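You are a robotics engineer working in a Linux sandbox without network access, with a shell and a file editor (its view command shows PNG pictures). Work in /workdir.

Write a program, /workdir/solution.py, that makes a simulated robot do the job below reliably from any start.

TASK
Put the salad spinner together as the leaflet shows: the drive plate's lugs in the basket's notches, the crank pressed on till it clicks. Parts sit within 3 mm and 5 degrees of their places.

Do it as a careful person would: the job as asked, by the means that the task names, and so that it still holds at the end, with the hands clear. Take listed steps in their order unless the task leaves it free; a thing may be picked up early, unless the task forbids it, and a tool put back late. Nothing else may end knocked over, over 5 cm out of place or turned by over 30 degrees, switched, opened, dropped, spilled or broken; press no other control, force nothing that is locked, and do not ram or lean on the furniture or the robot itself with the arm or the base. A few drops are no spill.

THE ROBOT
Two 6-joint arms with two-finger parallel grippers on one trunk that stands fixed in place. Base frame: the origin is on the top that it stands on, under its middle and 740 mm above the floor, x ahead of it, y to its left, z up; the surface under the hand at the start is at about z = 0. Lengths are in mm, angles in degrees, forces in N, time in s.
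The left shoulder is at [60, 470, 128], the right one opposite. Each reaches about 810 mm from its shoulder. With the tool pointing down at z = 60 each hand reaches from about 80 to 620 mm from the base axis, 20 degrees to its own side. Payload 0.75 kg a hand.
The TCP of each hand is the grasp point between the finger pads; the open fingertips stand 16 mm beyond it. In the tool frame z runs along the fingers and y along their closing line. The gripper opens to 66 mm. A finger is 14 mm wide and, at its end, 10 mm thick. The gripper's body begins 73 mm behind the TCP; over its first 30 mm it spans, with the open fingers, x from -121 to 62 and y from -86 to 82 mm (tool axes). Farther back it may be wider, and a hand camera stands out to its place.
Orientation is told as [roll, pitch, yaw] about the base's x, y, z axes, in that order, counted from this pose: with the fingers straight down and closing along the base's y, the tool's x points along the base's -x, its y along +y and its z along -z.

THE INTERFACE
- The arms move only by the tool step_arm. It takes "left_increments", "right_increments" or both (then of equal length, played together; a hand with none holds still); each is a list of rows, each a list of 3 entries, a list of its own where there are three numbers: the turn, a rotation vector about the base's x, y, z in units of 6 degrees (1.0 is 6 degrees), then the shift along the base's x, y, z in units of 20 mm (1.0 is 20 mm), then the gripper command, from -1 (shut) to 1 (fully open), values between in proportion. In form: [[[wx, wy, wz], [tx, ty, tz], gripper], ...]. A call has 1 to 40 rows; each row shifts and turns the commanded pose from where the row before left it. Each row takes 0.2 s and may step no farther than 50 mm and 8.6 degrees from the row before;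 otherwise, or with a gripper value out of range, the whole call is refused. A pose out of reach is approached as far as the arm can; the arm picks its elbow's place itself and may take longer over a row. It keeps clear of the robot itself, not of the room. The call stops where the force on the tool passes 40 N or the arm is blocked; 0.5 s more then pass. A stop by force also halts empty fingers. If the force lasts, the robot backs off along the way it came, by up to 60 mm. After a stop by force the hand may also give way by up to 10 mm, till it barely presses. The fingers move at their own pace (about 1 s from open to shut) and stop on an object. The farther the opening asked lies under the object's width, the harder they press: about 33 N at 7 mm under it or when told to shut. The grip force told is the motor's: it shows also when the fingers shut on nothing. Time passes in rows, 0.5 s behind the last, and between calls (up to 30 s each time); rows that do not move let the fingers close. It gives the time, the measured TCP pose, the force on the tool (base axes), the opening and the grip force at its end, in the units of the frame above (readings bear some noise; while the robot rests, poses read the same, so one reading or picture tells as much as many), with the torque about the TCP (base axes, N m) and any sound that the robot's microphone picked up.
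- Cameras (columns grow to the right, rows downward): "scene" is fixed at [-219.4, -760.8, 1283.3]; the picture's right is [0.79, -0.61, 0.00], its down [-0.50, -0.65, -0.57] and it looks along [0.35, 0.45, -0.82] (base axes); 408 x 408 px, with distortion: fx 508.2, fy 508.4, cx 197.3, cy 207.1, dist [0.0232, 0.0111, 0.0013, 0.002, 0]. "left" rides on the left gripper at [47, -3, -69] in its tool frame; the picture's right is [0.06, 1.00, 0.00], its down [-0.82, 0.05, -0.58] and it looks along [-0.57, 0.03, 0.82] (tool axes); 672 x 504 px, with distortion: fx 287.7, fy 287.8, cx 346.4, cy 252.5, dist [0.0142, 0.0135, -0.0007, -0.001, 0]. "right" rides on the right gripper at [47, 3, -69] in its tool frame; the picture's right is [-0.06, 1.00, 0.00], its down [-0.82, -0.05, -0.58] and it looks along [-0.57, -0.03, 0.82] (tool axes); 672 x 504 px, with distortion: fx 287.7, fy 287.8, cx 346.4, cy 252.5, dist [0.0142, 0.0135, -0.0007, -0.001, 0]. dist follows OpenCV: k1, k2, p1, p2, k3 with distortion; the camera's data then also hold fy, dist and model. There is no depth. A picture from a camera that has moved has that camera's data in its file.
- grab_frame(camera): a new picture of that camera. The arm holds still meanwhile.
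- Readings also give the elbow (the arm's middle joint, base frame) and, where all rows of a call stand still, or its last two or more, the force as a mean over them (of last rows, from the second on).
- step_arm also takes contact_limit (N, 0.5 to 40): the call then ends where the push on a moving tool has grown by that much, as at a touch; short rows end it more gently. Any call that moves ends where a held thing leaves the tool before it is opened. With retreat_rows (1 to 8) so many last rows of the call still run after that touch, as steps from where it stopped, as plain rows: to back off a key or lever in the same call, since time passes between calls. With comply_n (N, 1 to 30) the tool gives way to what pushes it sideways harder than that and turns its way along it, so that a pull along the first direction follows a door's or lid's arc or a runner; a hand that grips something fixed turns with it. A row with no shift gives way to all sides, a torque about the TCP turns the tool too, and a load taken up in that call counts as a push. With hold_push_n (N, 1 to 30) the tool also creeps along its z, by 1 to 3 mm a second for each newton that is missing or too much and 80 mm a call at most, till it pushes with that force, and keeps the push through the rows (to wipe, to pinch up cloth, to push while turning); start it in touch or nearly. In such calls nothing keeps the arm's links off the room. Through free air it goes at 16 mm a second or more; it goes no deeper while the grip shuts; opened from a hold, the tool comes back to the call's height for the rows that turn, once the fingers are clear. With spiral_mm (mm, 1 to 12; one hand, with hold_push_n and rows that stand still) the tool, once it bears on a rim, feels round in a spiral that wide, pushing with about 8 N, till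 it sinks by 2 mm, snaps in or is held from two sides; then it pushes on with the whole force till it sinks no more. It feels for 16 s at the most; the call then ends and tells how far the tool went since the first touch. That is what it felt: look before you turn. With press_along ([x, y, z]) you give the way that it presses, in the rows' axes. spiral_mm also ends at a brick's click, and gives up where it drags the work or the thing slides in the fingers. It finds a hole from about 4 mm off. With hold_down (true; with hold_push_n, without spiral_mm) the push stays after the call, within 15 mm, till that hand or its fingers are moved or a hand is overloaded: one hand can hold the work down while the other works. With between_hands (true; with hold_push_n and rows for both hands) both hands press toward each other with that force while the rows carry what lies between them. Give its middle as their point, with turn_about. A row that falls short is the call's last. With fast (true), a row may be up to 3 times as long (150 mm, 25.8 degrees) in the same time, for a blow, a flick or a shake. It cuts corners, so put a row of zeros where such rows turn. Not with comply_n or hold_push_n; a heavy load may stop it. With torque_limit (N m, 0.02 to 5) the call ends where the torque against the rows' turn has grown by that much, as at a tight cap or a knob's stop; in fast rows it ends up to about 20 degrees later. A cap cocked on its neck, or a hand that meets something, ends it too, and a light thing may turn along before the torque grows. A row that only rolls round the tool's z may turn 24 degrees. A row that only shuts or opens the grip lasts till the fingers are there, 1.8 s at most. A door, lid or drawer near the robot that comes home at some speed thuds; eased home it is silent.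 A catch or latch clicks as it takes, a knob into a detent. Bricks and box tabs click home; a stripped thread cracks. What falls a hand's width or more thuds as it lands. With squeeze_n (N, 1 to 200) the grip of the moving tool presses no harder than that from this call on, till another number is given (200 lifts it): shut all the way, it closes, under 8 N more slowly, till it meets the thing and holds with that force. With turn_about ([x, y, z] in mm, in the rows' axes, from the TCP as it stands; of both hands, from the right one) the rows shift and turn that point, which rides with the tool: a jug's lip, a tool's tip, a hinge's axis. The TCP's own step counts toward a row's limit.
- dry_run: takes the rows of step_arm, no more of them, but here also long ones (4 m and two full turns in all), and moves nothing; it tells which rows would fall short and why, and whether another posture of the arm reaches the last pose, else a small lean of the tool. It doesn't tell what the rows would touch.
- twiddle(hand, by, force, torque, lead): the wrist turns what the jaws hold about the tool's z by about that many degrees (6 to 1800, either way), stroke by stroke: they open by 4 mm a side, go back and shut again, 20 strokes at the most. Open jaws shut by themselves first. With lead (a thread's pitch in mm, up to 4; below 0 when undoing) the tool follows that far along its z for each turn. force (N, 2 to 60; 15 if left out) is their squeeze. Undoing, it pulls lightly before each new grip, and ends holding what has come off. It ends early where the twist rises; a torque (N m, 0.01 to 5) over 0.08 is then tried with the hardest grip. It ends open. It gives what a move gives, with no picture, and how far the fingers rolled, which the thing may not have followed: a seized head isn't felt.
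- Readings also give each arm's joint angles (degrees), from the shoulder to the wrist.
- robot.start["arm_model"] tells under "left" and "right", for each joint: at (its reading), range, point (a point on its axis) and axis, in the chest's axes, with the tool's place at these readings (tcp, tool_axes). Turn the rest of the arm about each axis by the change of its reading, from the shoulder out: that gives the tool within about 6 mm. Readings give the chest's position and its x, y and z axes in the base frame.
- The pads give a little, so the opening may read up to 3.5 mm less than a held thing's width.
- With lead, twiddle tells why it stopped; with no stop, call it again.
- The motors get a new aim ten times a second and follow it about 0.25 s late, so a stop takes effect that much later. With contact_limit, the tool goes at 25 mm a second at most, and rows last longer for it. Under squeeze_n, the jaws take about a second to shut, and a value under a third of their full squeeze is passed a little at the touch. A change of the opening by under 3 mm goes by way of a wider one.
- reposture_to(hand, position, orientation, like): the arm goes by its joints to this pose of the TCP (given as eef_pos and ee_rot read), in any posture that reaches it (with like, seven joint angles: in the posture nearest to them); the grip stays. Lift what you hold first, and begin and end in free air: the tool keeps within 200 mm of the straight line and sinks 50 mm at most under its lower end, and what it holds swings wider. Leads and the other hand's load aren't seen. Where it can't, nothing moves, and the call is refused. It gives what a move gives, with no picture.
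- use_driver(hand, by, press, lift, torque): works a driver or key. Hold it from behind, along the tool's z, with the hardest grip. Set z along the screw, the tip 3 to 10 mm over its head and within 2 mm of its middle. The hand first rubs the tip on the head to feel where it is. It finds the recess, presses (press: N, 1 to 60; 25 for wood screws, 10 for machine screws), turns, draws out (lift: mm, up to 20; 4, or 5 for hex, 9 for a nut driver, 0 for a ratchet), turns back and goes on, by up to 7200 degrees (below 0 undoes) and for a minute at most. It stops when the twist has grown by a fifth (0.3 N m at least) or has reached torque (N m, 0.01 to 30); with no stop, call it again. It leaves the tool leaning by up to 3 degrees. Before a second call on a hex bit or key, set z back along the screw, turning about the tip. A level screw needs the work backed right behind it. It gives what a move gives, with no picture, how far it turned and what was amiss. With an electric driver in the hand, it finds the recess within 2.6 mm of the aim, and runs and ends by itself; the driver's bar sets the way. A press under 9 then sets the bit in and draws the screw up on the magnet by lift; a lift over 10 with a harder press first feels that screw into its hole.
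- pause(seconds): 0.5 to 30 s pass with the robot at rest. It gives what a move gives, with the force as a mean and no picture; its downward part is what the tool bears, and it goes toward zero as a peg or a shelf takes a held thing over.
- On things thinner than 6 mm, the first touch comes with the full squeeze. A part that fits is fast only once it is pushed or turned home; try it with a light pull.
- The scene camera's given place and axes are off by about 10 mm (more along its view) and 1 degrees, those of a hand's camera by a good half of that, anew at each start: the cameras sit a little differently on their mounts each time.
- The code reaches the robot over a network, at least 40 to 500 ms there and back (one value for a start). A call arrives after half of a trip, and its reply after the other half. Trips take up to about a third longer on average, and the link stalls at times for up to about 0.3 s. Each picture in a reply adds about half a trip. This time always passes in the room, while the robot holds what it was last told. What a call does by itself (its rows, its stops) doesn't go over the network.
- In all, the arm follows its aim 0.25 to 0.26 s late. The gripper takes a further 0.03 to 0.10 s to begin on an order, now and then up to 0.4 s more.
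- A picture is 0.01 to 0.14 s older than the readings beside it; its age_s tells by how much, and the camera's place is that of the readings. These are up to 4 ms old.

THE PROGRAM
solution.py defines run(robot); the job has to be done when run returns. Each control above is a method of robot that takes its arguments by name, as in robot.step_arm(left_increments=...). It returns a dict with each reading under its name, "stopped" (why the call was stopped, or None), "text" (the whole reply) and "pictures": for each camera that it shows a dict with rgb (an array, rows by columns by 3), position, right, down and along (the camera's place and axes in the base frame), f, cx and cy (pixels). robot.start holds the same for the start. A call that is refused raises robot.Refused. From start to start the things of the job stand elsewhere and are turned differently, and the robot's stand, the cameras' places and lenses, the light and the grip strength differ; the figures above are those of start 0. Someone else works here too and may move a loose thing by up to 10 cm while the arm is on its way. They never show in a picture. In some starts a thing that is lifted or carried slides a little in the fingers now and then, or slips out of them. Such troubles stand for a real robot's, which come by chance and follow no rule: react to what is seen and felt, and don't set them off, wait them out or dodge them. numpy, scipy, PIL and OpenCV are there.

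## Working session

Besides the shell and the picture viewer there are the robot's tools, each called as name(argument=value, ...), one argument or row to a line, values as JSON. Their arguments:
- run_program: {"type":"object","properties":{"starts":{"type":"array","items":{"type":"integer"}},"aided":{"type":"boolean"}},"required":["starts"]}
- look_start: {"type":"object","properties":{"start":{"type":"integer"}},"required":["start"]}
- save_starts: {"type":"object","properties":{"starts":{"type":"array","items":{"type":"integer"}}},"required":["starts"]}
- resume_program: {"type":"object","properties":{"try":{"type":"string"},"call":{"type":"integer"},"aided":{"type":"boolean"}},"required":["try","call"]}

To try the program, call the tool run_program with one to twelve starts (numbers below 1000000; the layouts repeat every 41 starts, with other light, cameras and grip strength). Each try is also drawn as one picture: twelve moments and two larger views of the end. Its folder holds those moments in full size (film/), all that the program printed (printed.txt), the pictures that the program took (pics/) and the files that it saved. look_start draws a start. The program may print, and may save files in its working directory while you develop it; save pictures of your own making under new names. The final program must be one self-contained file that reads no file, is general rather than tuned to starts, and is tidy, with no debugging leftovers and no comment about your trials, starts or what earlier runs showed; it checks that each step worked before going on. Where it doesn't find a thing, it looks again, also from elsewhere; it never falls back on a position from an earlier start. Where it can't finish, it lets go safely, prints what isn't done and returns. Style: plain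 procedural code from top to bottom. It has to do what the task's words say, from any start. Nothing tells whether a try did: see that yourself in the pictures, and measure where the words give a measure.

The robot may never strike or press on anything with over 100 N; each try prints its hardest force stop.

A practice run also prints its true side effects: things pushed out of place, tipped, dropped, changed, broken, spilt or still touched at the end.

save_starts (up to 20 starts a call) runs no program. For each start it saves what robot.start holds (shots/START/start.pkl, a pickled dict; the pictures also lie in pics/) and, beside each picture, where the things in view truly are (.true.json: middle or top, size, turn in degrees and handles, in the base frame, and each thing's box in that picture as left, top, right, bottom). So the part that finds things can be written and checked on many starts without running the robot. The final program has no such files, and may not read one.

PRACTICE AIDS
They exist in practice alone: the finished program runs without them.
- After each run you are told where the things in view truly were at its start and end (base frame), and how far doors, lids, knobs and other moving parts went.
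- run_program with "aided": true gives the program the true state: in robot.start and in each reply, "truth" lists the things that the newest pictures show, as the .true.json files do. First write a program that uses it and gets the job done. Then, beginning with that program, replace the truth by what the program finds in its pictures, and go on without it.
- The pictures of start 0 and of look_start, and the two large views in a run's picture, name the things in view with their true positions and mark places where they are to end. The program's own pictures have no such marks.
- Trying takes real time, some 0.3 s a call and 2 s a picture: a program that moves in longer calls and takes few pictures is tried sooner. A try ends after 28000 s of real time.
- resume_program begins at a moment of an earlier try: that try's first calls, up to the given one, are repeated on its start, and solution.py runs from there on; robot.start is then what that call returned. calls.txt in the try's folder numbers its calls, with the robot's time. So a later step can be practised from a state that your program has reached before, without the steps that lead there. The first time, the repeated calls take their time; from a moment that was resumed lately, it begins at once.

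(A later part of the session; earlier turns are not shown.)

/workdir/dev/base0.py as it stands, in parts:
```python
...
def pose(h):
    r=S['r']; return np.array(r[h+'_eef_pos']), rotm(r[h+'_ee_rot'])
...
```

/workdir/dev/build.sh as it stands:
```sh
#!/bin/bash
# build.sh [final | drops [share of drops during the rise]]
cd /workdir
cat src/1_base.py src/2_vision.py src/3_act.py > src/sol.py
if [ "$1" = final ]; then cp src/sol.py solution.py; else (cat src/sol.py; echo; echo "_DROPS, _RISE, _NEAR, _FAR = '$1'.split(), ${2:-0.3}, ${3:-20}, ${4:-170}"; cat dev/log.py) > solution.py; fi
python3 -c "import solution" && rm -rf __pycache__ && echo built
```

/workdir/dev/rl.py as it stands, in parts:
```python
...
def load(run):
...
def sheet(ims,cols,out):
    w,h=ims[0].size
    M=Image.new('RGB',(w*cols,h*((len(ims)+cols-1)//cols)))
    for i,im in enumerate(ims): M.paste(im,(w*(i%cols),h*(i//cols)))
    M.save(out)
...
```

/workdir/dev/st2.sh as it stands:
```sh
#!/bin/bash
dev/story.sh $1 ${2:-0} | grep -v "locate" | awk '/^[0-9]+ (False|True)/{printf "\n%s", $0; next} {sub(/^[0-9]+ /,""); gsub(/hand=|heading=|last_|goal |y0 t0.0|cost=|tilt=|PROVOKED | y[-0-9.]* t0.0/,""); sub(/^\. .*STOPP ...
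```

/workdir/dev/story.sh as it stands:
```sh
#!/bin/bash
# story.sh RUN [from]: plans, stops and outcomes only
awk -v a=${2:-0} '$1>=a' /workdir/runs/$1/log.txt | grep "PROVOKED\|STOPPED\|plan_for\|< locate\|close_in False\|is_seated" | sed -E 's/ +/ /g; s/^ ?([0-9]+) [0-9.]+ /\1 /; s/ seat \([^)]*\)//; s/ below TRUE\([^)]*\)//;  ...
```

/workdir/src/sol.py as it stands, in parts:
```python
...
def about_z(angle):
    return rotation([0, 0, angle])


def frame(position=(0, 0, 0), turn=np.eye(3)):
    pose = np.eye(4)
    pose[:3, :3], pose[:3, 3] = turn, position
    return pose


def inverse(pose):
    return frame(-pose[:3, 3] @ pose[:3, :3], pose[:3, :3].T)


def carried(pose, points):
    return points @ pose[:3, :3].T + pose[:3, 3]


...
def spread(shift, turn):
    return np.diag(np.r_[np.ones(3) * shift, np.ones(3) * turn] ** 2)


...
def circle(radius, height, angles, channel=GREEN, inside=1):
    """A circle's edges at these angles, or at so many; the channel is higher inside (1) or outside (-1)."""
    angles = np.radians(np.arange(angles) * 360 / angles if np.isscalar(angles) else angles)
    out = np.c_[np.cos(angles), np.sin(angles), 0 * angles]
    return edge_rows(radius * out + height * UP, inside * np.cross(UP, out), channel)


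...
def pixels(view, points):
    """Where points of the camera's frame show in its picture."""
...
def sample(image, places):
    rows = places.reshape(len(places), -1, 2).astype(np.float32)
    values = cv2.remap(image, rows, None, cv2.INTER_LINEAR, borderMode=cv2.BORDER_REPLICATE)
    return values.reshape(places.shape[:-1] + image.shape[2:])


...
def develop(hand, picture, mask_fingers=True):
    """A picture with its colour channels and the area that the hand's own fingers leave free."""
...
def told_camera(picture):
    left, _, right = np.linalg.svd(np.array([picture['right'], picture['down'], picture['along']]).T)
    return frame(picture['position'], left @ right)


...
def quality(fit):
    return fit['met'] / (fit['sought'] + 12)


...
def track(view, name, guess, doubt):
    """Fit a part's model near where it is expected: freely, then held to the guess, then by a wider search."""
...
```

run_program(
  starts=[5],
  aided=true,
)

```text
start 5: the program ran to its end; ended at 722 s after 285 calls; force stops 0; side effects: none; picture: runs/031_start5/film.png
truly, at the start (base frame, mm): spinner bowl middle [298.0, 110.0, 43.0], turned -83.0 degrees; spinner basket middle [323.0, 314.0, 52.0], turned 176.0 degrees; drive plate middle [211.0, -98.0, 31.0], turned 0.0 degrees; spinner lid middle [230.0, -320.0, 28.0], turned 157.0 degrees; spinner crank middle [279.0, 526.0, 27.0], turned -107.0 degrees; blue cutting board middle [310.0, -195.0, 4.0], turned -90.0 degrees; cream cutting board middle [304.0, 393.0, 4.0], turned -88.0 degrees; salad spinner leaflet middle [560.0, 168.0, 133.0], turned -84.0 degrees
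truly, at the end (base frame, mm): spinner bowl middle [299.0, 110.0, 43.0], turned -83.0 degrees; spinner basket middle [299.0, 110.0, 51.0], turned -165.0 degrees; spinner lid middle [298.0, 110.0, 99.0], turned -149.0 degrees; spinner crank middle [325.0, 101.0, 140.0], turned -107.0 degrees; grater housing middle [370.0, -510.0, 76.0], turned -90.0 degrees; cream cutting board middle [304.0, 393.0, 4.0], turned -88.0 degrees; grater crank middle [256.0, -495.0, 12.0], turned 162.0 degrees; blue cutting board middle [310.0, -195.0, 4.0], turned -90.0 degrees; salad spinner leaflet middle [560.0, 168.0, 133.0], turned -84.0 degrees; cheese grater leaflet middle [594.0, -640.0, 133.0], turned -90.0 degrees; cheddar cube middle [360.0, -755.0, 24.0], turned -82.0 degrees
The basket has slipped out of the fingers.
The basket has slipped out of the fingers.
The basket is in place.
The plate has slipped out of the fingers.
The plate is in place.
The lid has slipped out of the fingers.
The lid is in place.
The crank is in place.
The salad spinner is put together.
```

```bash
cd /workdir; dev/build.sh final; python3 dev/chk.py 031; dev/st2.sh 031_start5 | cut -c1-200 | head -60
```

```text
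built
031_start5 OK off [0, 1, 1, 1] | b 1 p 1 l 1 c 1 | attempts 14 locate 4 alignF 2 closeF 1 watchF 0 down 1 stop 4 reach 0 chi>15 1 

12 basket (318.1 314 8.2 y-4 t0.1) TRUE(323 314 8 y176 t0) | 0 left 14 side=1 311 315 to_seat=1 (293.5 110.6 6.9) stance 0 | < close_in False
21 basket (297.4 365 7.5 y-3.5 t0.3) TRUE(302 365 8 y177 t0) | 0 left 14 side=1 326.5 330 to_seat=1 (293.4 110.6 6.9) stance 0 | DROP basket | slip
42 basket (297.2 180 84.9 y9.9 t0.1) TRUE(302 179 85 y-170 t0) | 12.7 left 14 side=-1 279.9 285 (120 210.4 6) stance 0 | slip
60 basket (287.8 180 84.8 y11.9 t0.0) TRUE(293 180 85 y-168 t0) | 12.7 left 14 side=-1 296.9 300 (120.1 210.3 6) stance 0
81 basket (118.9 208.5 0.9 y13.9 t0.1) TRUE(123 209 0 y-166 t0) | 0 left 14 side=1 283.9 285 to_seat=1 (293.4 110.5 6.9) stance 0
112 True basket (292.9 109.5 7 y-163.2 t0.1) TRUE(298 110 7 y-163 t0)
112 plate (205.5 -97.8 7.9 y0.2 t0.1) TRUE(211 -98 8 y0 t0) | 0.2 left 22 285.2 -58.2 to_seat=1 (292.8 109.5 90) stance 0 | DROP plate | slip
136 plate (246.6 -12.2 48.8 y-76.1 t36.3) TRUE(247 -25 -14 y8 t36) | 1.1 left 30 -76.1 -73.1 to_seat=1 (292.6 109.4 89.7) stance 0
179 True plate (294 109.2 89.6 y-73.1 t0.2) TRUE(299 110 90 y17 t0)
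179 lid (225.8 -320 6.2 y2.8 t4.4) TRUE(230 -320 -3 y157 t4) | 7.2 right 30 2.8 61.9 to_seat=1 (293.9 109.3 77.1) stance 0 | DROP lid | slip
198 lid (276.3 -81.4 6 y-0.8 t0.2) TRUE(281 -81 8 y-150 t0) | 0.2 left 22 299.2 -58.1 to_seat=1 (294.2 109.3 77.1) stance 0
243 True lid (293.6 109.4 76.9 y0.3 t0.1) TRUE(298 110 78 y-149 t0)
243 (248.2 533.2 8.6 y-15.3 t2.0) TRUE(253 534 8 y-107 t0) | 0.3 left 6 -15.3 345.3 to_seat=1 (293.5 109.4 120.4) stance 0
277 True crank (293.7 108.6 121.3 y-17.4 t0.7) TRUE(299 109 121 y-107 t0)
```

View /workdir/runs/031_start5/film.png

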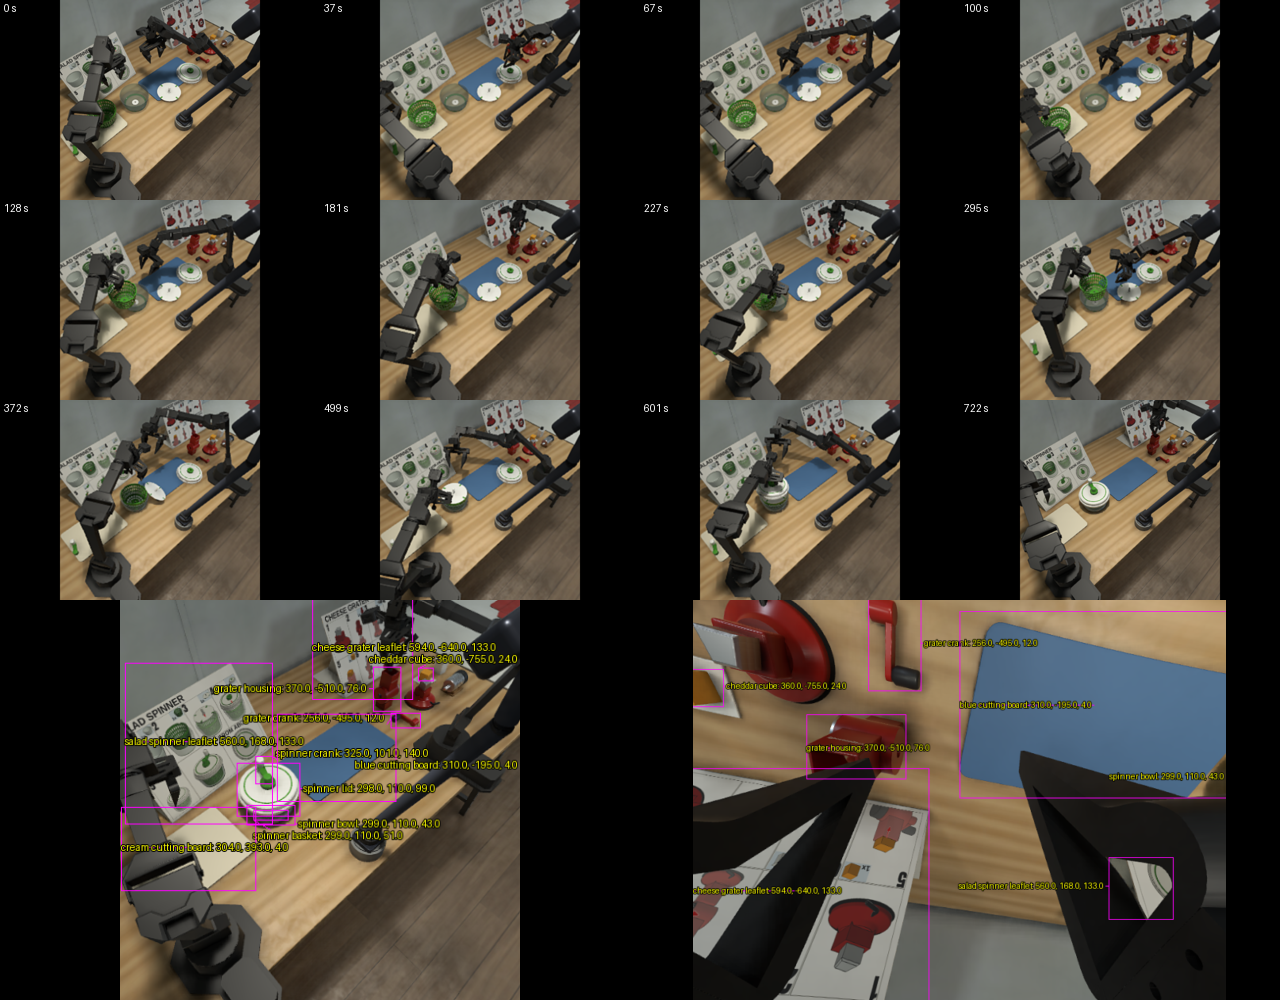

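```bash
cd /workdir; cmp solution.py src/sol.py && echo final; grep -n "truth\|open(\|pickle\|_log\|import" solution.py; md5sum solution.py
```

```text
final
9:from itertools import product
11:import cv2
12:import numpy as np
dd058885a59981ce2863bb7b6930ff5e  solution.py
```

run_program(
  starts=[1025,1029,1033,1037,1041,1045,1049,1053,1057,1061],
)

```text
start 1025: the program ran to its end; ended at 456 s after 232 calls; force stops 0; side effects: none; picture: runs/032_start1025/film.png
truly, at the start (base frame, mm): spinner bowl middle [288.0, -39.0, 43.0], turned -89.0 degrees; spinner basket middle [252.0, 243.0, 52.0], turned -60.0 degrees; drive plate middle [282.0, -231.0, 31.0], turned -99.0 degrees; spinner lid middle [319.0, -464.0, 29.0], turned -46.0 degrees; spinner crank middle [268.0, 441.0, 19.0], turned -118.0 degrees; cream cutting board middle [321.0, 223.0, 4.0], turned -92.0 degrees; blue cutting board middle [294.0, -341.0, 4.0], turned -89.0 degrees; salad spinner leaflet middle [597.0, -97.0, 133.0], turned -90.0 degrees
truly, at the end (base frame, mm): spinner bowl middle [288.0, -39.0, 43.0], turned -89.0 degrees; spinner basket middle [289.0, -39.0, 51.0], turned -29.0 degrees; spinner lid middle [289.0, -39.0, 99.0], turned -35.0 degrees; spinner crank middle [311.0, -54.0, 140.0], turned -122.0 degrees; blue cutting board middle [294.0, -341.0, 4.0], turned -89.0 degrees; cream cutting board middle [321.0, 223.0, 4.0], turned -92.0 degrees; grater housing middle [370.0, -660.0, 76.0], turned -90.0 degrees; grater crank middle [256.0, -645.0, 12.0], turned 162.0 degrees
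The basket is in place.
The plate is in place.
The lid is in place.
The crank has slipped out of the fingers.
The crank is in place.
The salad spinner is put together.

start 1029: the program ran to its end; ended at 320 s after 147 calls; force stops 0; side effects: none; picture: runs/032_start1029/film.png
truly, at the start (base frame, mm): spinner bowl middle [284.0, 5.0, 43.0], turned -90.0 degrees; spinner basket middle [275.0, 227.0, 52.0], turned 32.0 degrees; drive plate middle [299.0, -207.0, 31.0], turned 95.0 degrees; spinner lid middle [338.0, -448.0, 29.0], turned -95.0 degrees; spinner crank middle [325.0, 477.0, 19.0], turned -137.0 degrees; blue cutting board middle [310.0, -297.0, 4.0], turned -89.0 degrees; cream cutting board middle [315.0, 275.0, 4.0], turned -92.0 degrees; salad spinner leaflet middle [596.0, 80.0, 133.0], turned -97.0 degrees
truly, at the end (base frame, mm): spinner bowl middle [284.0, 5.0, 43.0], turned -90.0 degrees; spinner basket middle [285.0, 6.0, 51.0], turned 34.0 degrees; spinner lid middle [286.0, 5.0, 99.0], turned -89.0 degrees; spinner crank middle [305.0, -13.0, 140.0], turned -131.0 degrees; blue cutting board middle [310.0, -297.0, 4.0], turned -89.0 degrees; grater housing middle [370.0, -610.0, 76.0], turned -90.0 degrees; cream cutting board middle [315.0, 275.0, 4.0], turned -92.0 degrees; grater crank middle [256.0, -595.0, 12.0], turned 162.0 degrees
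The basket is in place.
The plate is in place.
The lid is in place.
The crank is in place.
The salad spinner is put together.

start 1033: the program ran to its end; ended at 369 s after 165 calls; force stops 0; side effects: none; picture: runs/032_start1033/film.png
truly, at the start (base frame, mm): spinner bowl middle [335.0, -1.0, 43.0], turned 178.0 degrees; spinner basket middle [196.0, 263.0, 52.0], turned 0.0 degrees; drive plate middle [274.0, -236.0, 31.0], turned -116.0 degrees; spinner lid middle [281.0, -448.0, 29.0], turned -88.0 degrees; spinner crank middle [245.0, 430.0, 27.0], turned 37.0 degrees; cream cutting board middle [251.0, 282.0, 4.0], turned -102.0 degrees; blue cutting board middle [296.0, -297.0, 4.0], turned -89.0 degrees; salad spinner leaflet middle [584.0, -11.0, 133.0], turned -86.0 degrees
truly, at the end (base frame, mm): spinner bowl middle [335.0, -1.0, 43.0], turned 178.0 degrees; spinner basket middle [335.0, -2.0, 51.0], turned 17.0 degrees; spinner lid middle [334.0, -1.0, 99.0], turned -80.0 degrees; spinner crank middle [320.0, 22.0, 140.0], turned 32.0 degrees; blue cutting board middle [296.0, -297.0, 4.0], turned -89.0 degrees; cream cutting board middle [251.0, 282.0, 4.0], turned -102.0 degrees; grater housing middle [370.0, -610.0, 76.0], turned -90.0 degrees; grater crank middle [256.0, -595.0, 12.0], turned 162.0 degrees
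The basket is in place.
The plate is in place.
The lid is in place.
The crank is in place.
The salad spinner is put together.

start 1037: the program ran to its end; ended at 324 s after 163 calls; force stops 0; side effects: none; picture: runs/032_start1037/film.png
truly, at the start (base frame, mm): spinner bowl middle [316.0, 11.0, 43.0], turned -87.0 degrees; spinner basket middle [308.0, 219.0, 52.0], turned -67.0 degrees; drive plate middle [276.0, -202.0, 31.0], turned 164.0 degrees; spinner lid middle [307.0, -424.0, 29.0], turned 6.0 degrees; spinner crank middle [314.0, 372.0, 27.0], turned 33.0 degrees; blue cutting board middle [303.0, -299.0, 4.0], turned -86.0 degrees; cream cutting board middle [320.0, 279.0, 4.0], turned -92.0 degrees; salad spinner leaflet middle [602.0, 31.0, 133.0], turned -81.0 degrees
truly, at the end (base frame, mm): spinner bowl middle [316.0, 11.0, 43.0], turned -87.0 degrees; spinner basket middle [315.0, 11.0, 51.0], turned -57.0 degrees; spinner lid middle [315.0, 11.0, 99.0], turned 12.0 degrees; spinner crank middle [301.0, 34.0, 140.0], turned 31.0 degrees; blue cutting board middle [303.0, -299.0, 4.0], turned -86.0 degrees; cream cutting board middle [320.0, 279.0, 4.0], turned -92.0 degrees; grater housing middle [370.0, -610.0, 76.0], turned -90.0 degrees; grater crank middle [256.0, -595.0, 12.0], turned 162.0 degrees
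The basket is in place.
The plate is in place.
The lid is in place.
The crank is in place.
The salad spinner is put together.

start 1041: the program ran to its end; ended at 303 s after 168 calls; force stops 0; side effects: none; picture: runs/032_start1041/film.png
truly, at the start (base frame, mm): spinner bowl middle [287.0, 6.0, 43.0], turned -91.0 degrees; spinner basket middle [331.0, 224.0, 52.0], turned 10.0 degrees; drive plate middle [280.0, -192.0, 31.0], turned -106.0 degrees; spinner lid middle [298.0, -402.0, 29.0], turned -96.0 degrees; spinner crank middle [275.0, 449.0, 24.0], turned 65.0 degrees; cream cutting board middle [313.0, 283.0, 4.0], turned -85.0 degrees; salad spinner leaflet middle [565.0, 69.0, 133.0], turned -92.0 degrees; blue cutting board middle [280.0, -303.0, 4.0], turned -96.0 degrees
truly, at the end (base frame, mm): spinner bowl middle [287.0, 6.0, 43.0], turned -91.0 degrees; spinner basket middle [287.0, 6.0, 51.0], turned 19.0 degrees; spinner lid middle [287.0, 6.0, 99.0], turned -90.0 degrees; spinner crank middle [263.0, 18.0, 140.0], turned 62.0 degrees; blue cutting board middle [280.0, -303.0, 4.0], turned -96.0 degrees; grater housing middle [370.0, -610.0, 76.0], turned -90.0 degrees; cream cutting board middle [313.0, 283.0, 4.0], turned -85.0 degrees; grater crank middle [256.0, -595.0, 12.0], turned 162.0 degrees
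The basket is in place.
The plate is in place.
The lid is in place.
The crank is in place.
The salad spinner is put together.

start 1045: the program ran to its end; ended at 317 s after 143 calls; force stops 0; side effects: none; picture: runs/032_start1045/film.png
truly, at the start (base frame, mm): spinner bowl middle [303.0, 19.0, 43.0], turned -84.0 degrees; spinner basket middle [288.0, 301.0, 52.0], turned -17.0 degrees; drive plate middle [211.0, -187.0, 31.0], turned 8.0 degrees; spinner lid middle [328.0, -433.0, 29.0], turned 174.0 degrees; spinner crank middle [301.0, 435.0, 27.0], turned 29.0 degrees; cream cutting board middle [285.0, 321.0, 4.0], turned -109.0 degrees; blue cutting board middle [310.0, -295.0, 4.0], turned -90.0 degrees; salad spinner leaflet middle [603.0, 65.0, 133.0], turned -97.0 degrees
truly, at the end (base frame, mm): spinner bowl middle [303.0, 19.0, 43.0], turned -84.0 degrees; spinner basket middle [303.0, 18.0, 51.0], turned -12.0 degrees; spinner lid middle [303.0, 18.0, 99.0], turned -169.0 degrees; spinner crank middle [289.0, 41.0, 140.0], turned 32.0 degrees; blue cutting board middle [310.0, -295.0, 4.0], turned -90.0 degrees; cream cutting board middle [285.0, 321.0, 4.0], turned -109.0 degrees; grater housing middle [370.0, -610.0, 76.0], turned -90.0 degrees; grater crank middle [256.0, -595.0, 12.0], turned 162.0 degrees
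The basket is in place.
The plate is in place.
The lid is in place.
The crank is in place.
The salad spinner is put together.

start 1049: the program ran to its end; ended at 506 s after 200 calls; force stops 0; side effects: none; picture: runs/032_start1049/film.png
truly, at the start (base frame, mm): spinner bowl middle [235.0, 64.0, 43.0], turned -85.0 degrees; spinner basket middle [153.0, 260.0, 51.0], turned -88.0 degrees; drive plate middle [268.0, -139.0, 31.0], turned -103.0 degrees; spinner lid middle [283.0, -383.0, 29.0], turned 72.0 degrees; spinner crank middle [188.0, 402.0, 27.0], turned -168.0 degrees; blue cutting board middle [273.0, -249.0, 4.0], turned -93.0 degrees; salad spinner leaflet middle [528.0, 77.0, 133.0], turned -85.0 degrees; cream cutting board middle [261.0, 331.0, 4.0], turned -88.0 degrees
truly, at the end (base frame, mm): spinner bowl middle [235.0, 64.0, 43.0], turned -85.0 degrees; spinner basket middle [236.0, 63.0, 51.0], turned -92.0 degrees; spinner lid middle [235.0, 63.0, 99.0], turned 78.0 degrees; spinner crank middle [234.0, 36.0, 140.0], turned 178.0 degrees; grater housing middle [320.0, -560.0, 76.0], turned -90.0 degrees; cream cutting board middle [261.0, 331.0, 4.0], turned -88.0 degrees; grater crank middle [206.0, -545.0, 12.0], turned 162.0 degrees; blue cutting board middle [273.0, -249.0, 4.0], turned -93.0 degrees; cheese grater leaflet middle [544.0, -690.0, 133.0], turned -90.0 degrees; salad spinner leaflet middle [528.0, 77.0, 133.0], turned -85.0 degrees
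The basket is in place.
The plate is in place.
The lid is in place.
The crank is in place.
The salad spinner is put together.

start 1053: the program ran to its end; ended at 324 s after 169 calls; force stops 0; side effects: none; picture: runs/032_start1053/film.png
truly, at the start (base frame, mm): spinner bowl middle [273.0, 11.0, 43.0], turned -89.0 degrees; spinner basket middle [310.0, 206.0, 52.0], turned -166.0 degrees; drive plate middle [240.0, -185.0, 31.0], turned 89.0 degrees; spinner lid middle [312.0, -420.0, 29.0], turned -143.0 degrees; spinner crank middle [314.0, 397.0, 27.0], turned -74.0 degrees; cream cutting board middle [260.0, 277.0, 4.0], turned -89.0 degrees; salad spinner leaflet middle [581.0, 137.0, 133.0], turned -107.0 degrees; blue cutting board middle [310.0, -295.0, 4.0], turned -90.0 degrees
truly, at the end (base frame, mm): spinner bowl middle [273.0, 11.0, 43.0], turned -89.0 degrees; spinner basket middle [273.0, 10.0, 51.0], turned -163.0 degrees; spinner lid middle [273.0, 10.0, 99.0], turned -153.0 degrees; spinner crank middle [296.0, -5.0, 140.0], turned -123.0 degrees; blue cutting board middle [310.0, -295.0, 4.0], turned -90.0 degrees; cream cutting board middle [260.0, 277.0, 4.0], turned -89.0 degrees; grater housing middle [370.0, -610.0, 76.0], turned -90.0 degrees; grater crank middle [256.0, -595.0, 12.0], turned 162.0 degrees; salad spinner leaflet middle [581.0, 137.0, 133.0], turned -107.0 degrees
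The basket is in place.
The plate is in place.
The lid is in place.
The crank is in place.
The salad spinner is put together.

start 1057: the program ran to its end; ended at 311 s after 149 calls; force stops 0; side effects: none; picture: runs/032_start1057/film.png
truly, at the start (base frame, mm): spinner bowl middle [330.0, 6.0, 43.0], turned -88.0 degrees; spinner basket middle [202.0, 201.0, 52.0], turned -101.0 degrees; drive plate middle [233.0, -201.0, 31.0], turned -167.0 degrees; spinner lid middle [297.0, -422.0, 29.0], turned 99.0 degrees; spinner crank middle [287.0, 410.0, 27.0], turned -86.0 degrees; cream cutting board middle [290.0, 277.0, 4.0], turned -93.0 degrees; blue cutting board middle [313.0, -293.0, 4.0], turned -89.0 degrees; salad spinner leaflet middle [607.0, 21.0, 133.0], turned -101.0 degrees
truly, at the end (base frame, mm): spinner bowl middle [330.0, 6.0, 43.0], turned -88.0 degrees; spinner basket middle [330.0, 6.0, 51.0], turned -103.0 degrees; spinner lid middle [330.0, 5.0, 99.0], turned 102.0 degrees; spinner crank middle [353.0, -8.0, 140.0], turned -119.0 degrees; blue cutting board middle [313.0, -293.0, 4.0], turned -89.0 degrees; cream cutting board middle [290.0, 277.0, 4.0], turned -93.0 degrees; grater housing middle [370.0, -610.0, 76.0], turned -90.0 degrees; grater crank middle [256.0, -595.0, 12.0], turned 162.0 degrees
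The basket is in place.
The plate is in place.
The lid is in place.
The crank is in place.
The salad spinner is put together.

start 1061: the program ran to its end; ended at 360 s after 157 calls; force stops 0; side effects: none; picture: runs/032_start1061/film.png
truly, at the start (base frame, mm): spinner bowl middle [288.0, 20.0, 43.0], turned -87.0 degrees; spinner basket middle [276.0, 232.0, 52.0], turned -108.0 degrees; drive plate middle [313.0, -179.0, 31.0], turned -92.0 degrees; spinner lid middle [317.0, -419.0, 29.0], turned 30.0 degrees; spinner crank middle [384.0, 419.0, 27.0], turned 9.0 degrees; cream cutting board middle [319.0, 288.0, 4.0], turned -86.0 degrees; salad spinner leaflet middle [566.0, -69.0, 133.0], turned -91.0 degrees; blue cutting board middle [274.0, -301.0, 4.0], turned -85.0 degrees
truly, at the end (base frame, mm): spinner bowl middle [288.0, 20.0, 43.0], turned -87.0 degrees; spinner basket middle [289.0, 21.0, 51.0], turned -106.0 degrees; spinner lid middle [288.0, 19.0, 99.0], turned 30.0 degrees; spinner crank middle [284.0, 46.0, 140.0], turned 11.0 degrees; blue cutting board middle [274.0, -301.0, 4.0], turned -85.0 degrees; cream cutting board middle [319.0, 288.0, 4.0], turned -86.0 degrees; grater housing middle [370.0, -610.0, 76.0], turned -90.0 degrees; grater crank middle [256.0, -595.0, 12.0], turned 162.0 degrees
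The basket is in place.
The plate is in place.
The lid is in place.
The crank is in place.
The salad spinner is put together.
```

```bash
cd /workdir; ls runs/032_start1025; ls runs/032_start1025/pics | wc -l; ls runs/032_start1025/pics | head -5; head -30 runs/032_start1029/calls.txt | cut -c1-200; cat dev/rl.py
```

```text
calls.txt
film
film.png
pics
printed.txt
solution.py
202
000_left.json
000_left.png
000_right.json
000_right.png
000_scene.json
1 19.4 s step_arm
2 19.8 s grab_frame
3 26.9 s step_arm
4 27.2 s grab_frame
5 35.6 s step_arm
6 35.9 s grab_frame
7 43.5 s step_arm
8 43.8 s grab_frame
9 50.4 s step_arm
10 50.7 s grab_frame
11 58.8 s step_arm
12 59.1 s grab_frame
13 78.4 s step_arm
14 78.8 s grab_frame
15 82.8 s step_arm
16 83.1 s grab_frame
17 85.5 s step_arm
18 85.9 s grab_frame
19 87.7 s step_arm
20 89.6 s step_arm
21 90.0 s grab_frame
22 91.7 s step_arm
23 93.8 s step_arm
24 94.1 s grab_frame
25 97.6 s step_arm
26 97.9 s grab_frame
27 98.7 s grab_frame
28 103.0 s step_arm
29 104.4 s step_arm
30 104.7 s grab_frame
import sys,glob,pickle,os,importlib
sys.path.insert(0,'/workdir/src')
import numpy as np, cv2
from PIL import Image, ImageDraw
np.set_printoptions(precision=1,suppress=True,linewidth=190)
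def load(run):
    d=f'/workdir/runs/{run}'
    calls,fits,mount,tm=pickle.load(open(d+'/calls.pkl','rb'))
    files=sorted([f for f in glob.glob(d+'/pics/*.png') if not os.path.basename(f).startswith('000')],key=lambda f:int(os.path.basename(f).split('_')[0]))
    pics={}; k=0
    for i,(name,kw,rep) in enumerate(calls):
        if name=='grab_frame' and k<len(files):
            assert kw['camera'] in files[k],(i,files[k])
            pics[i]=files[k]; k+=1
    return calls,fits,mount,tm,pics
def picture(run_data,i,hand=None):
    calls,fits,mount,tm,pics=run_data
    if i==0:
        f=os.path.dirname(next(iter(pics.values())))+f'/000_{hand}.png'
    else:
        hand=calls[i][1]['camera']; f=pics[i]
    return hand,dict(calls[i][2]['pictures'][hand],rgb=np.array(Image.open(f).convert('RGB')))
def overlay(S,p,name,pose,half=None,N=420,edges=None,label='',col=(255,0,0)):
    if edges is None: edges=np.vstack(S.MODELS[name](S.inverse(pose)[:3,3]))
    px=S.pixels(p,S.carried(pose,edges[:,:3]))
    c=(px.min(0)+px.max(0))/2
    half=half or max(np.ptp(px,axis=0).max()/2+20,40)
    x0,y0=int(c[0]-half),int(c[1]-half); w=int(2*half)
    im=Image.fromarray(p['rgb']).crop((x0,y0,x0+w,y0+w)).resize((N,N),Image.BICUBIC)
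    d=ImageDraw.Draw(im)
    for (x,y) in (px+.5-[x0,y0])*N/w: d.ellipse((x-1,y-1,x+1,y+1),fill=col)
    im=im.rotate(180); ImageDraw.Draw(im).text((3,3),label,fill=(255,255,0))
    return im
def sheet(ims,cols,out):
    w,h=ims[0].size
    M=Image.new('RGB',(w*cols,h*((len(ims)+cols-1)//cols)))
    for i,im in enumerate(ims): M.paste(im,(w*(i%cols),h*(i//cols)))
    M.save(out)
if __name__=='__main__':
    # rl.py out cols run:call[:part] ...
    import sol as S
    ims=[]; cache={}
    for a in sys.argv[3:]:
        a=a.split(':'); D=cache.get(a[0]) or cache.setdefault(a[0],load(a[0])); i=int(a[1])
        h,p=picture(D,i,a[3] if len(a)>3 else None)
        if len(a)>2 and a[2]:
            f=[f for f in D[1] if f[0]==i and f[2]==a[2] and f[1]==h][-1]
            ims.append(overlay(S,p,a[2],f[4],label=f'{a[0]} {i} {h} {f[5]:.2f}'))
        else:
            im=Image.fromarray(p['rgb']).rotate(180); ImageDraw.Draw(im).text((3,3),f'{a[0]} {i} {h}',fill=(255,255,0)); ims.append(im)
    sheet(ims,int(sys.argv[2]),sys.argv[1])
```

View /workdir/runs/032_start1025/film.png

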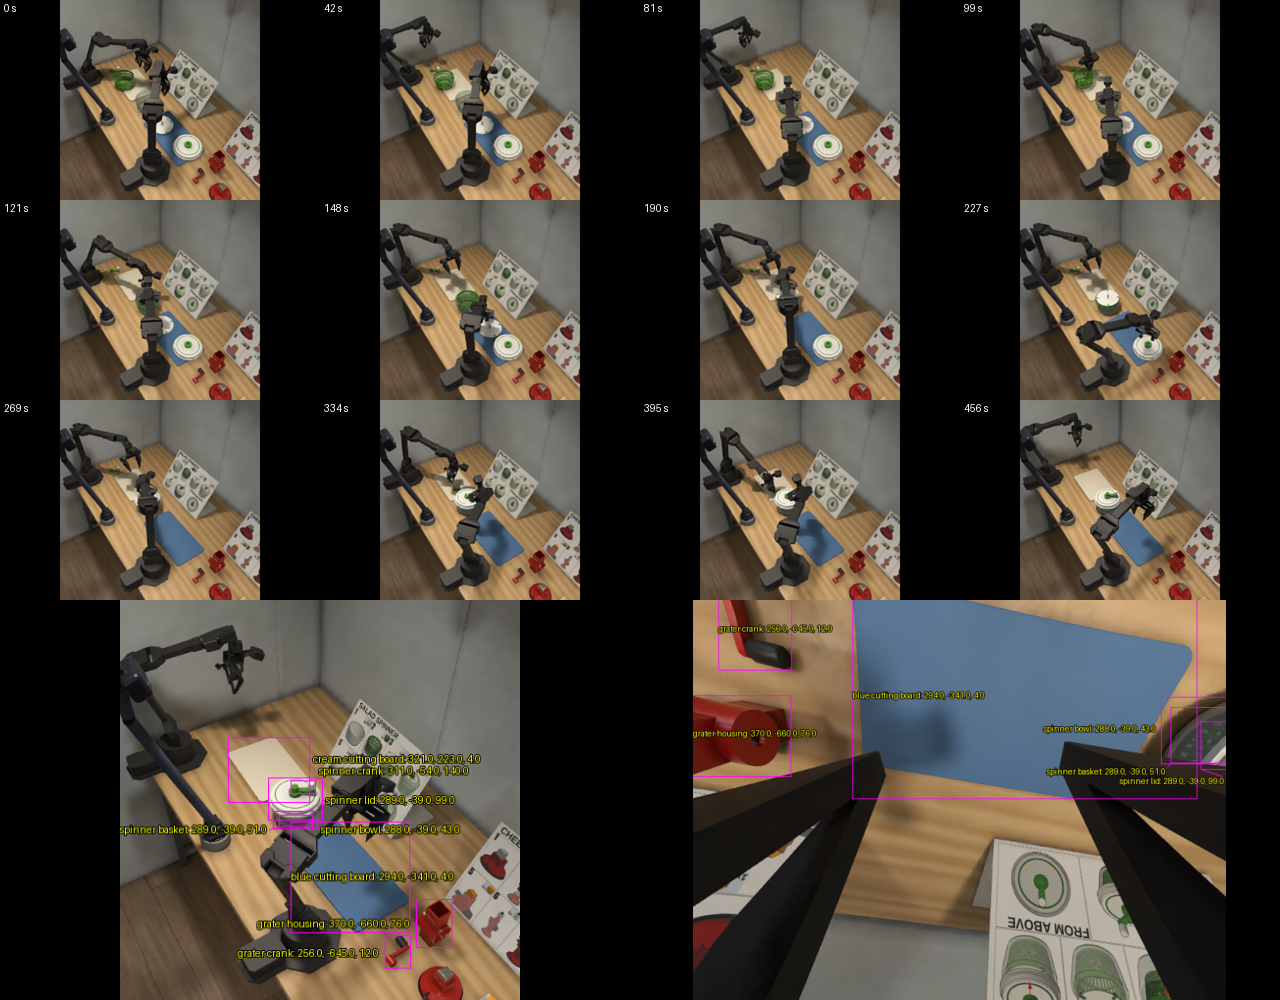

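```bash
cd /workdir; cat > dev/lugs.py <<'E'
# lugs.py out RUNPREFIX start:x:y ...   close-ups of the seated plate, from the program's own pictures
import sys,glob,json; sys.path.insert(0,'/workdir/dev'); sys.path.insert(0,'/workdir/src')
from rl import *
import sol as S
from sol import *
S.hidden=lambda view,name,points: np.zeros(len(points),bool)
ims=[]
for a in sys.argv[3:]:
    st,x,y=a.split(':'); d=f'/workdir/runs/{sys.argv[2]}_start{st}/pics'; best=[]
    for f in sorted(glob.glob(d+'/*t.png')):
        j=json.load(open(f[:-4]+'.json'))
        if 'position' not in j: continue
        cam=told_camera(j); pose=inverse(cam)@frame([float(x),float(y),90])
        px=pixels(j,pose[None,:3,3])[0]; dist=np.linalg.norm(pose[:3,3])
        if not(130<px[0]<540 and 60<px[1]<440 and 150<dist<380 and pose[2,3]>0): continue
        v=develop('left',dict(j,rgb=np.array(Image.open(f).convert('RGB'))),False)
        ring=pixels(v,carried(pose,np.vstack([circle(45,8,24)[:,:3],circle(30,8,24)[:,:3]])))
        c=sample(v['smooth'],ring)
        if ((c.min(1)>110)&(np.ptp(c,axis=1)<.3*c.max(1))).mean()<.85: continue
        fit=max((track(v,'plate',pose@frame(turn=about_z(t)),spread(10,4)) for t in (0,45)),key=quality)
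        z=(cam@fit['pose'])[2,3]
        if quality(fit)>.6 and abs(z-90)<25: best.append((int(os.path.basename(f).split('_')[0]),v,fit,f))
    n,v,fit,f=best[-1]
    e=circle(88,4,24); px=pixels(v,carried(fit['pose'],e[:,:3])); c=(px.min(0)+px.max(0))/2; h=np.ptp(px,axis=0).max()/2+8
    im=Image.fromarray(v['rgb']).crop(tuple(int(t) for t in (c[0]-h,c[1]-.8*h,c[0]+h,c[1]+.8*h))).resize((400,320),Image.BICUBIC).rotate(180)
    ImageDraw.Draw(im).text((3,3),f'{st} {os.path.basename(f)}',fill=(255,0,0)); ims.append(im)
sheet(ims,4,sys.argv[1])
E
cat runs/032_start1025/pics/010_left.json 2>/dev/null | head -c 600; ls runs/032_start1025/pics | sed -n 7,14p
time python3 dev/lugs.py /tmp/lugs.png 032 1025:288:-39 1029:284:5 1033:335:-1 1037:316:11 1041:287:6 1045:303:19 1049:235:64 1053:273:11 1057:330:6 1061:288:20
```

```text
003_left.json
003_left.png
006_left.json
006_left.png
009_left.json
009_left.png
012_right.json
012_right.pngTraceback (most recent call last):
  File "/workdir/dev/lugs.py", line 23, in <module>
    n,v,fit,f=best[-1]
              ~~~~^^^^
IndexError: list index out of range

real	0m9.794s
user	0m9.442s
sys	0m0.393s
```

```bash
cd /workdir; cat runs/032_start1025/pics/003_left.json; echo; sed -i 's/if ((c.min(1)>110)&(np.ptp(c,axis=1)<.3\*c.max(1))).mean()<.85: continue/if ((c.min(1)>80)\&(np.ptp(c,axis=1)<.38*c.max(1))).mean()<.7: continue/; s/    n,v,fit,f=best\[-1\]/    if not best: print(st,"none"); continue\n    n,v,fit,f=best[-1]/' dev/lugs.py
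time python3 dev/lugs.py /tmp/lugs.png 032 1025:288:-39 1029:284:5 1033:335:-1 1037:316:11 1041:287:6 1045:303:19 1049:235:64 1053:273:11 1057:330:6 1061:288:20
```

```text
{"position": [322.7, 291.1, 258.8], "right": [0.9913, -0.1183, -0.0572], "down": [-0.0258, -0.6021, 0.798], "along": [-0.1289, -0.7896, -0.5999], "f": 287.7, "cx": 346.4, "cy": 252.5, "fy": 287.8, "dist": [0.0142, 0.0135, -0.0007, -0.001, 0], "model": "radial", "age_s": 0.024}
real	3m8.411s
user	3m6.370s
sys	0m1.933s
```

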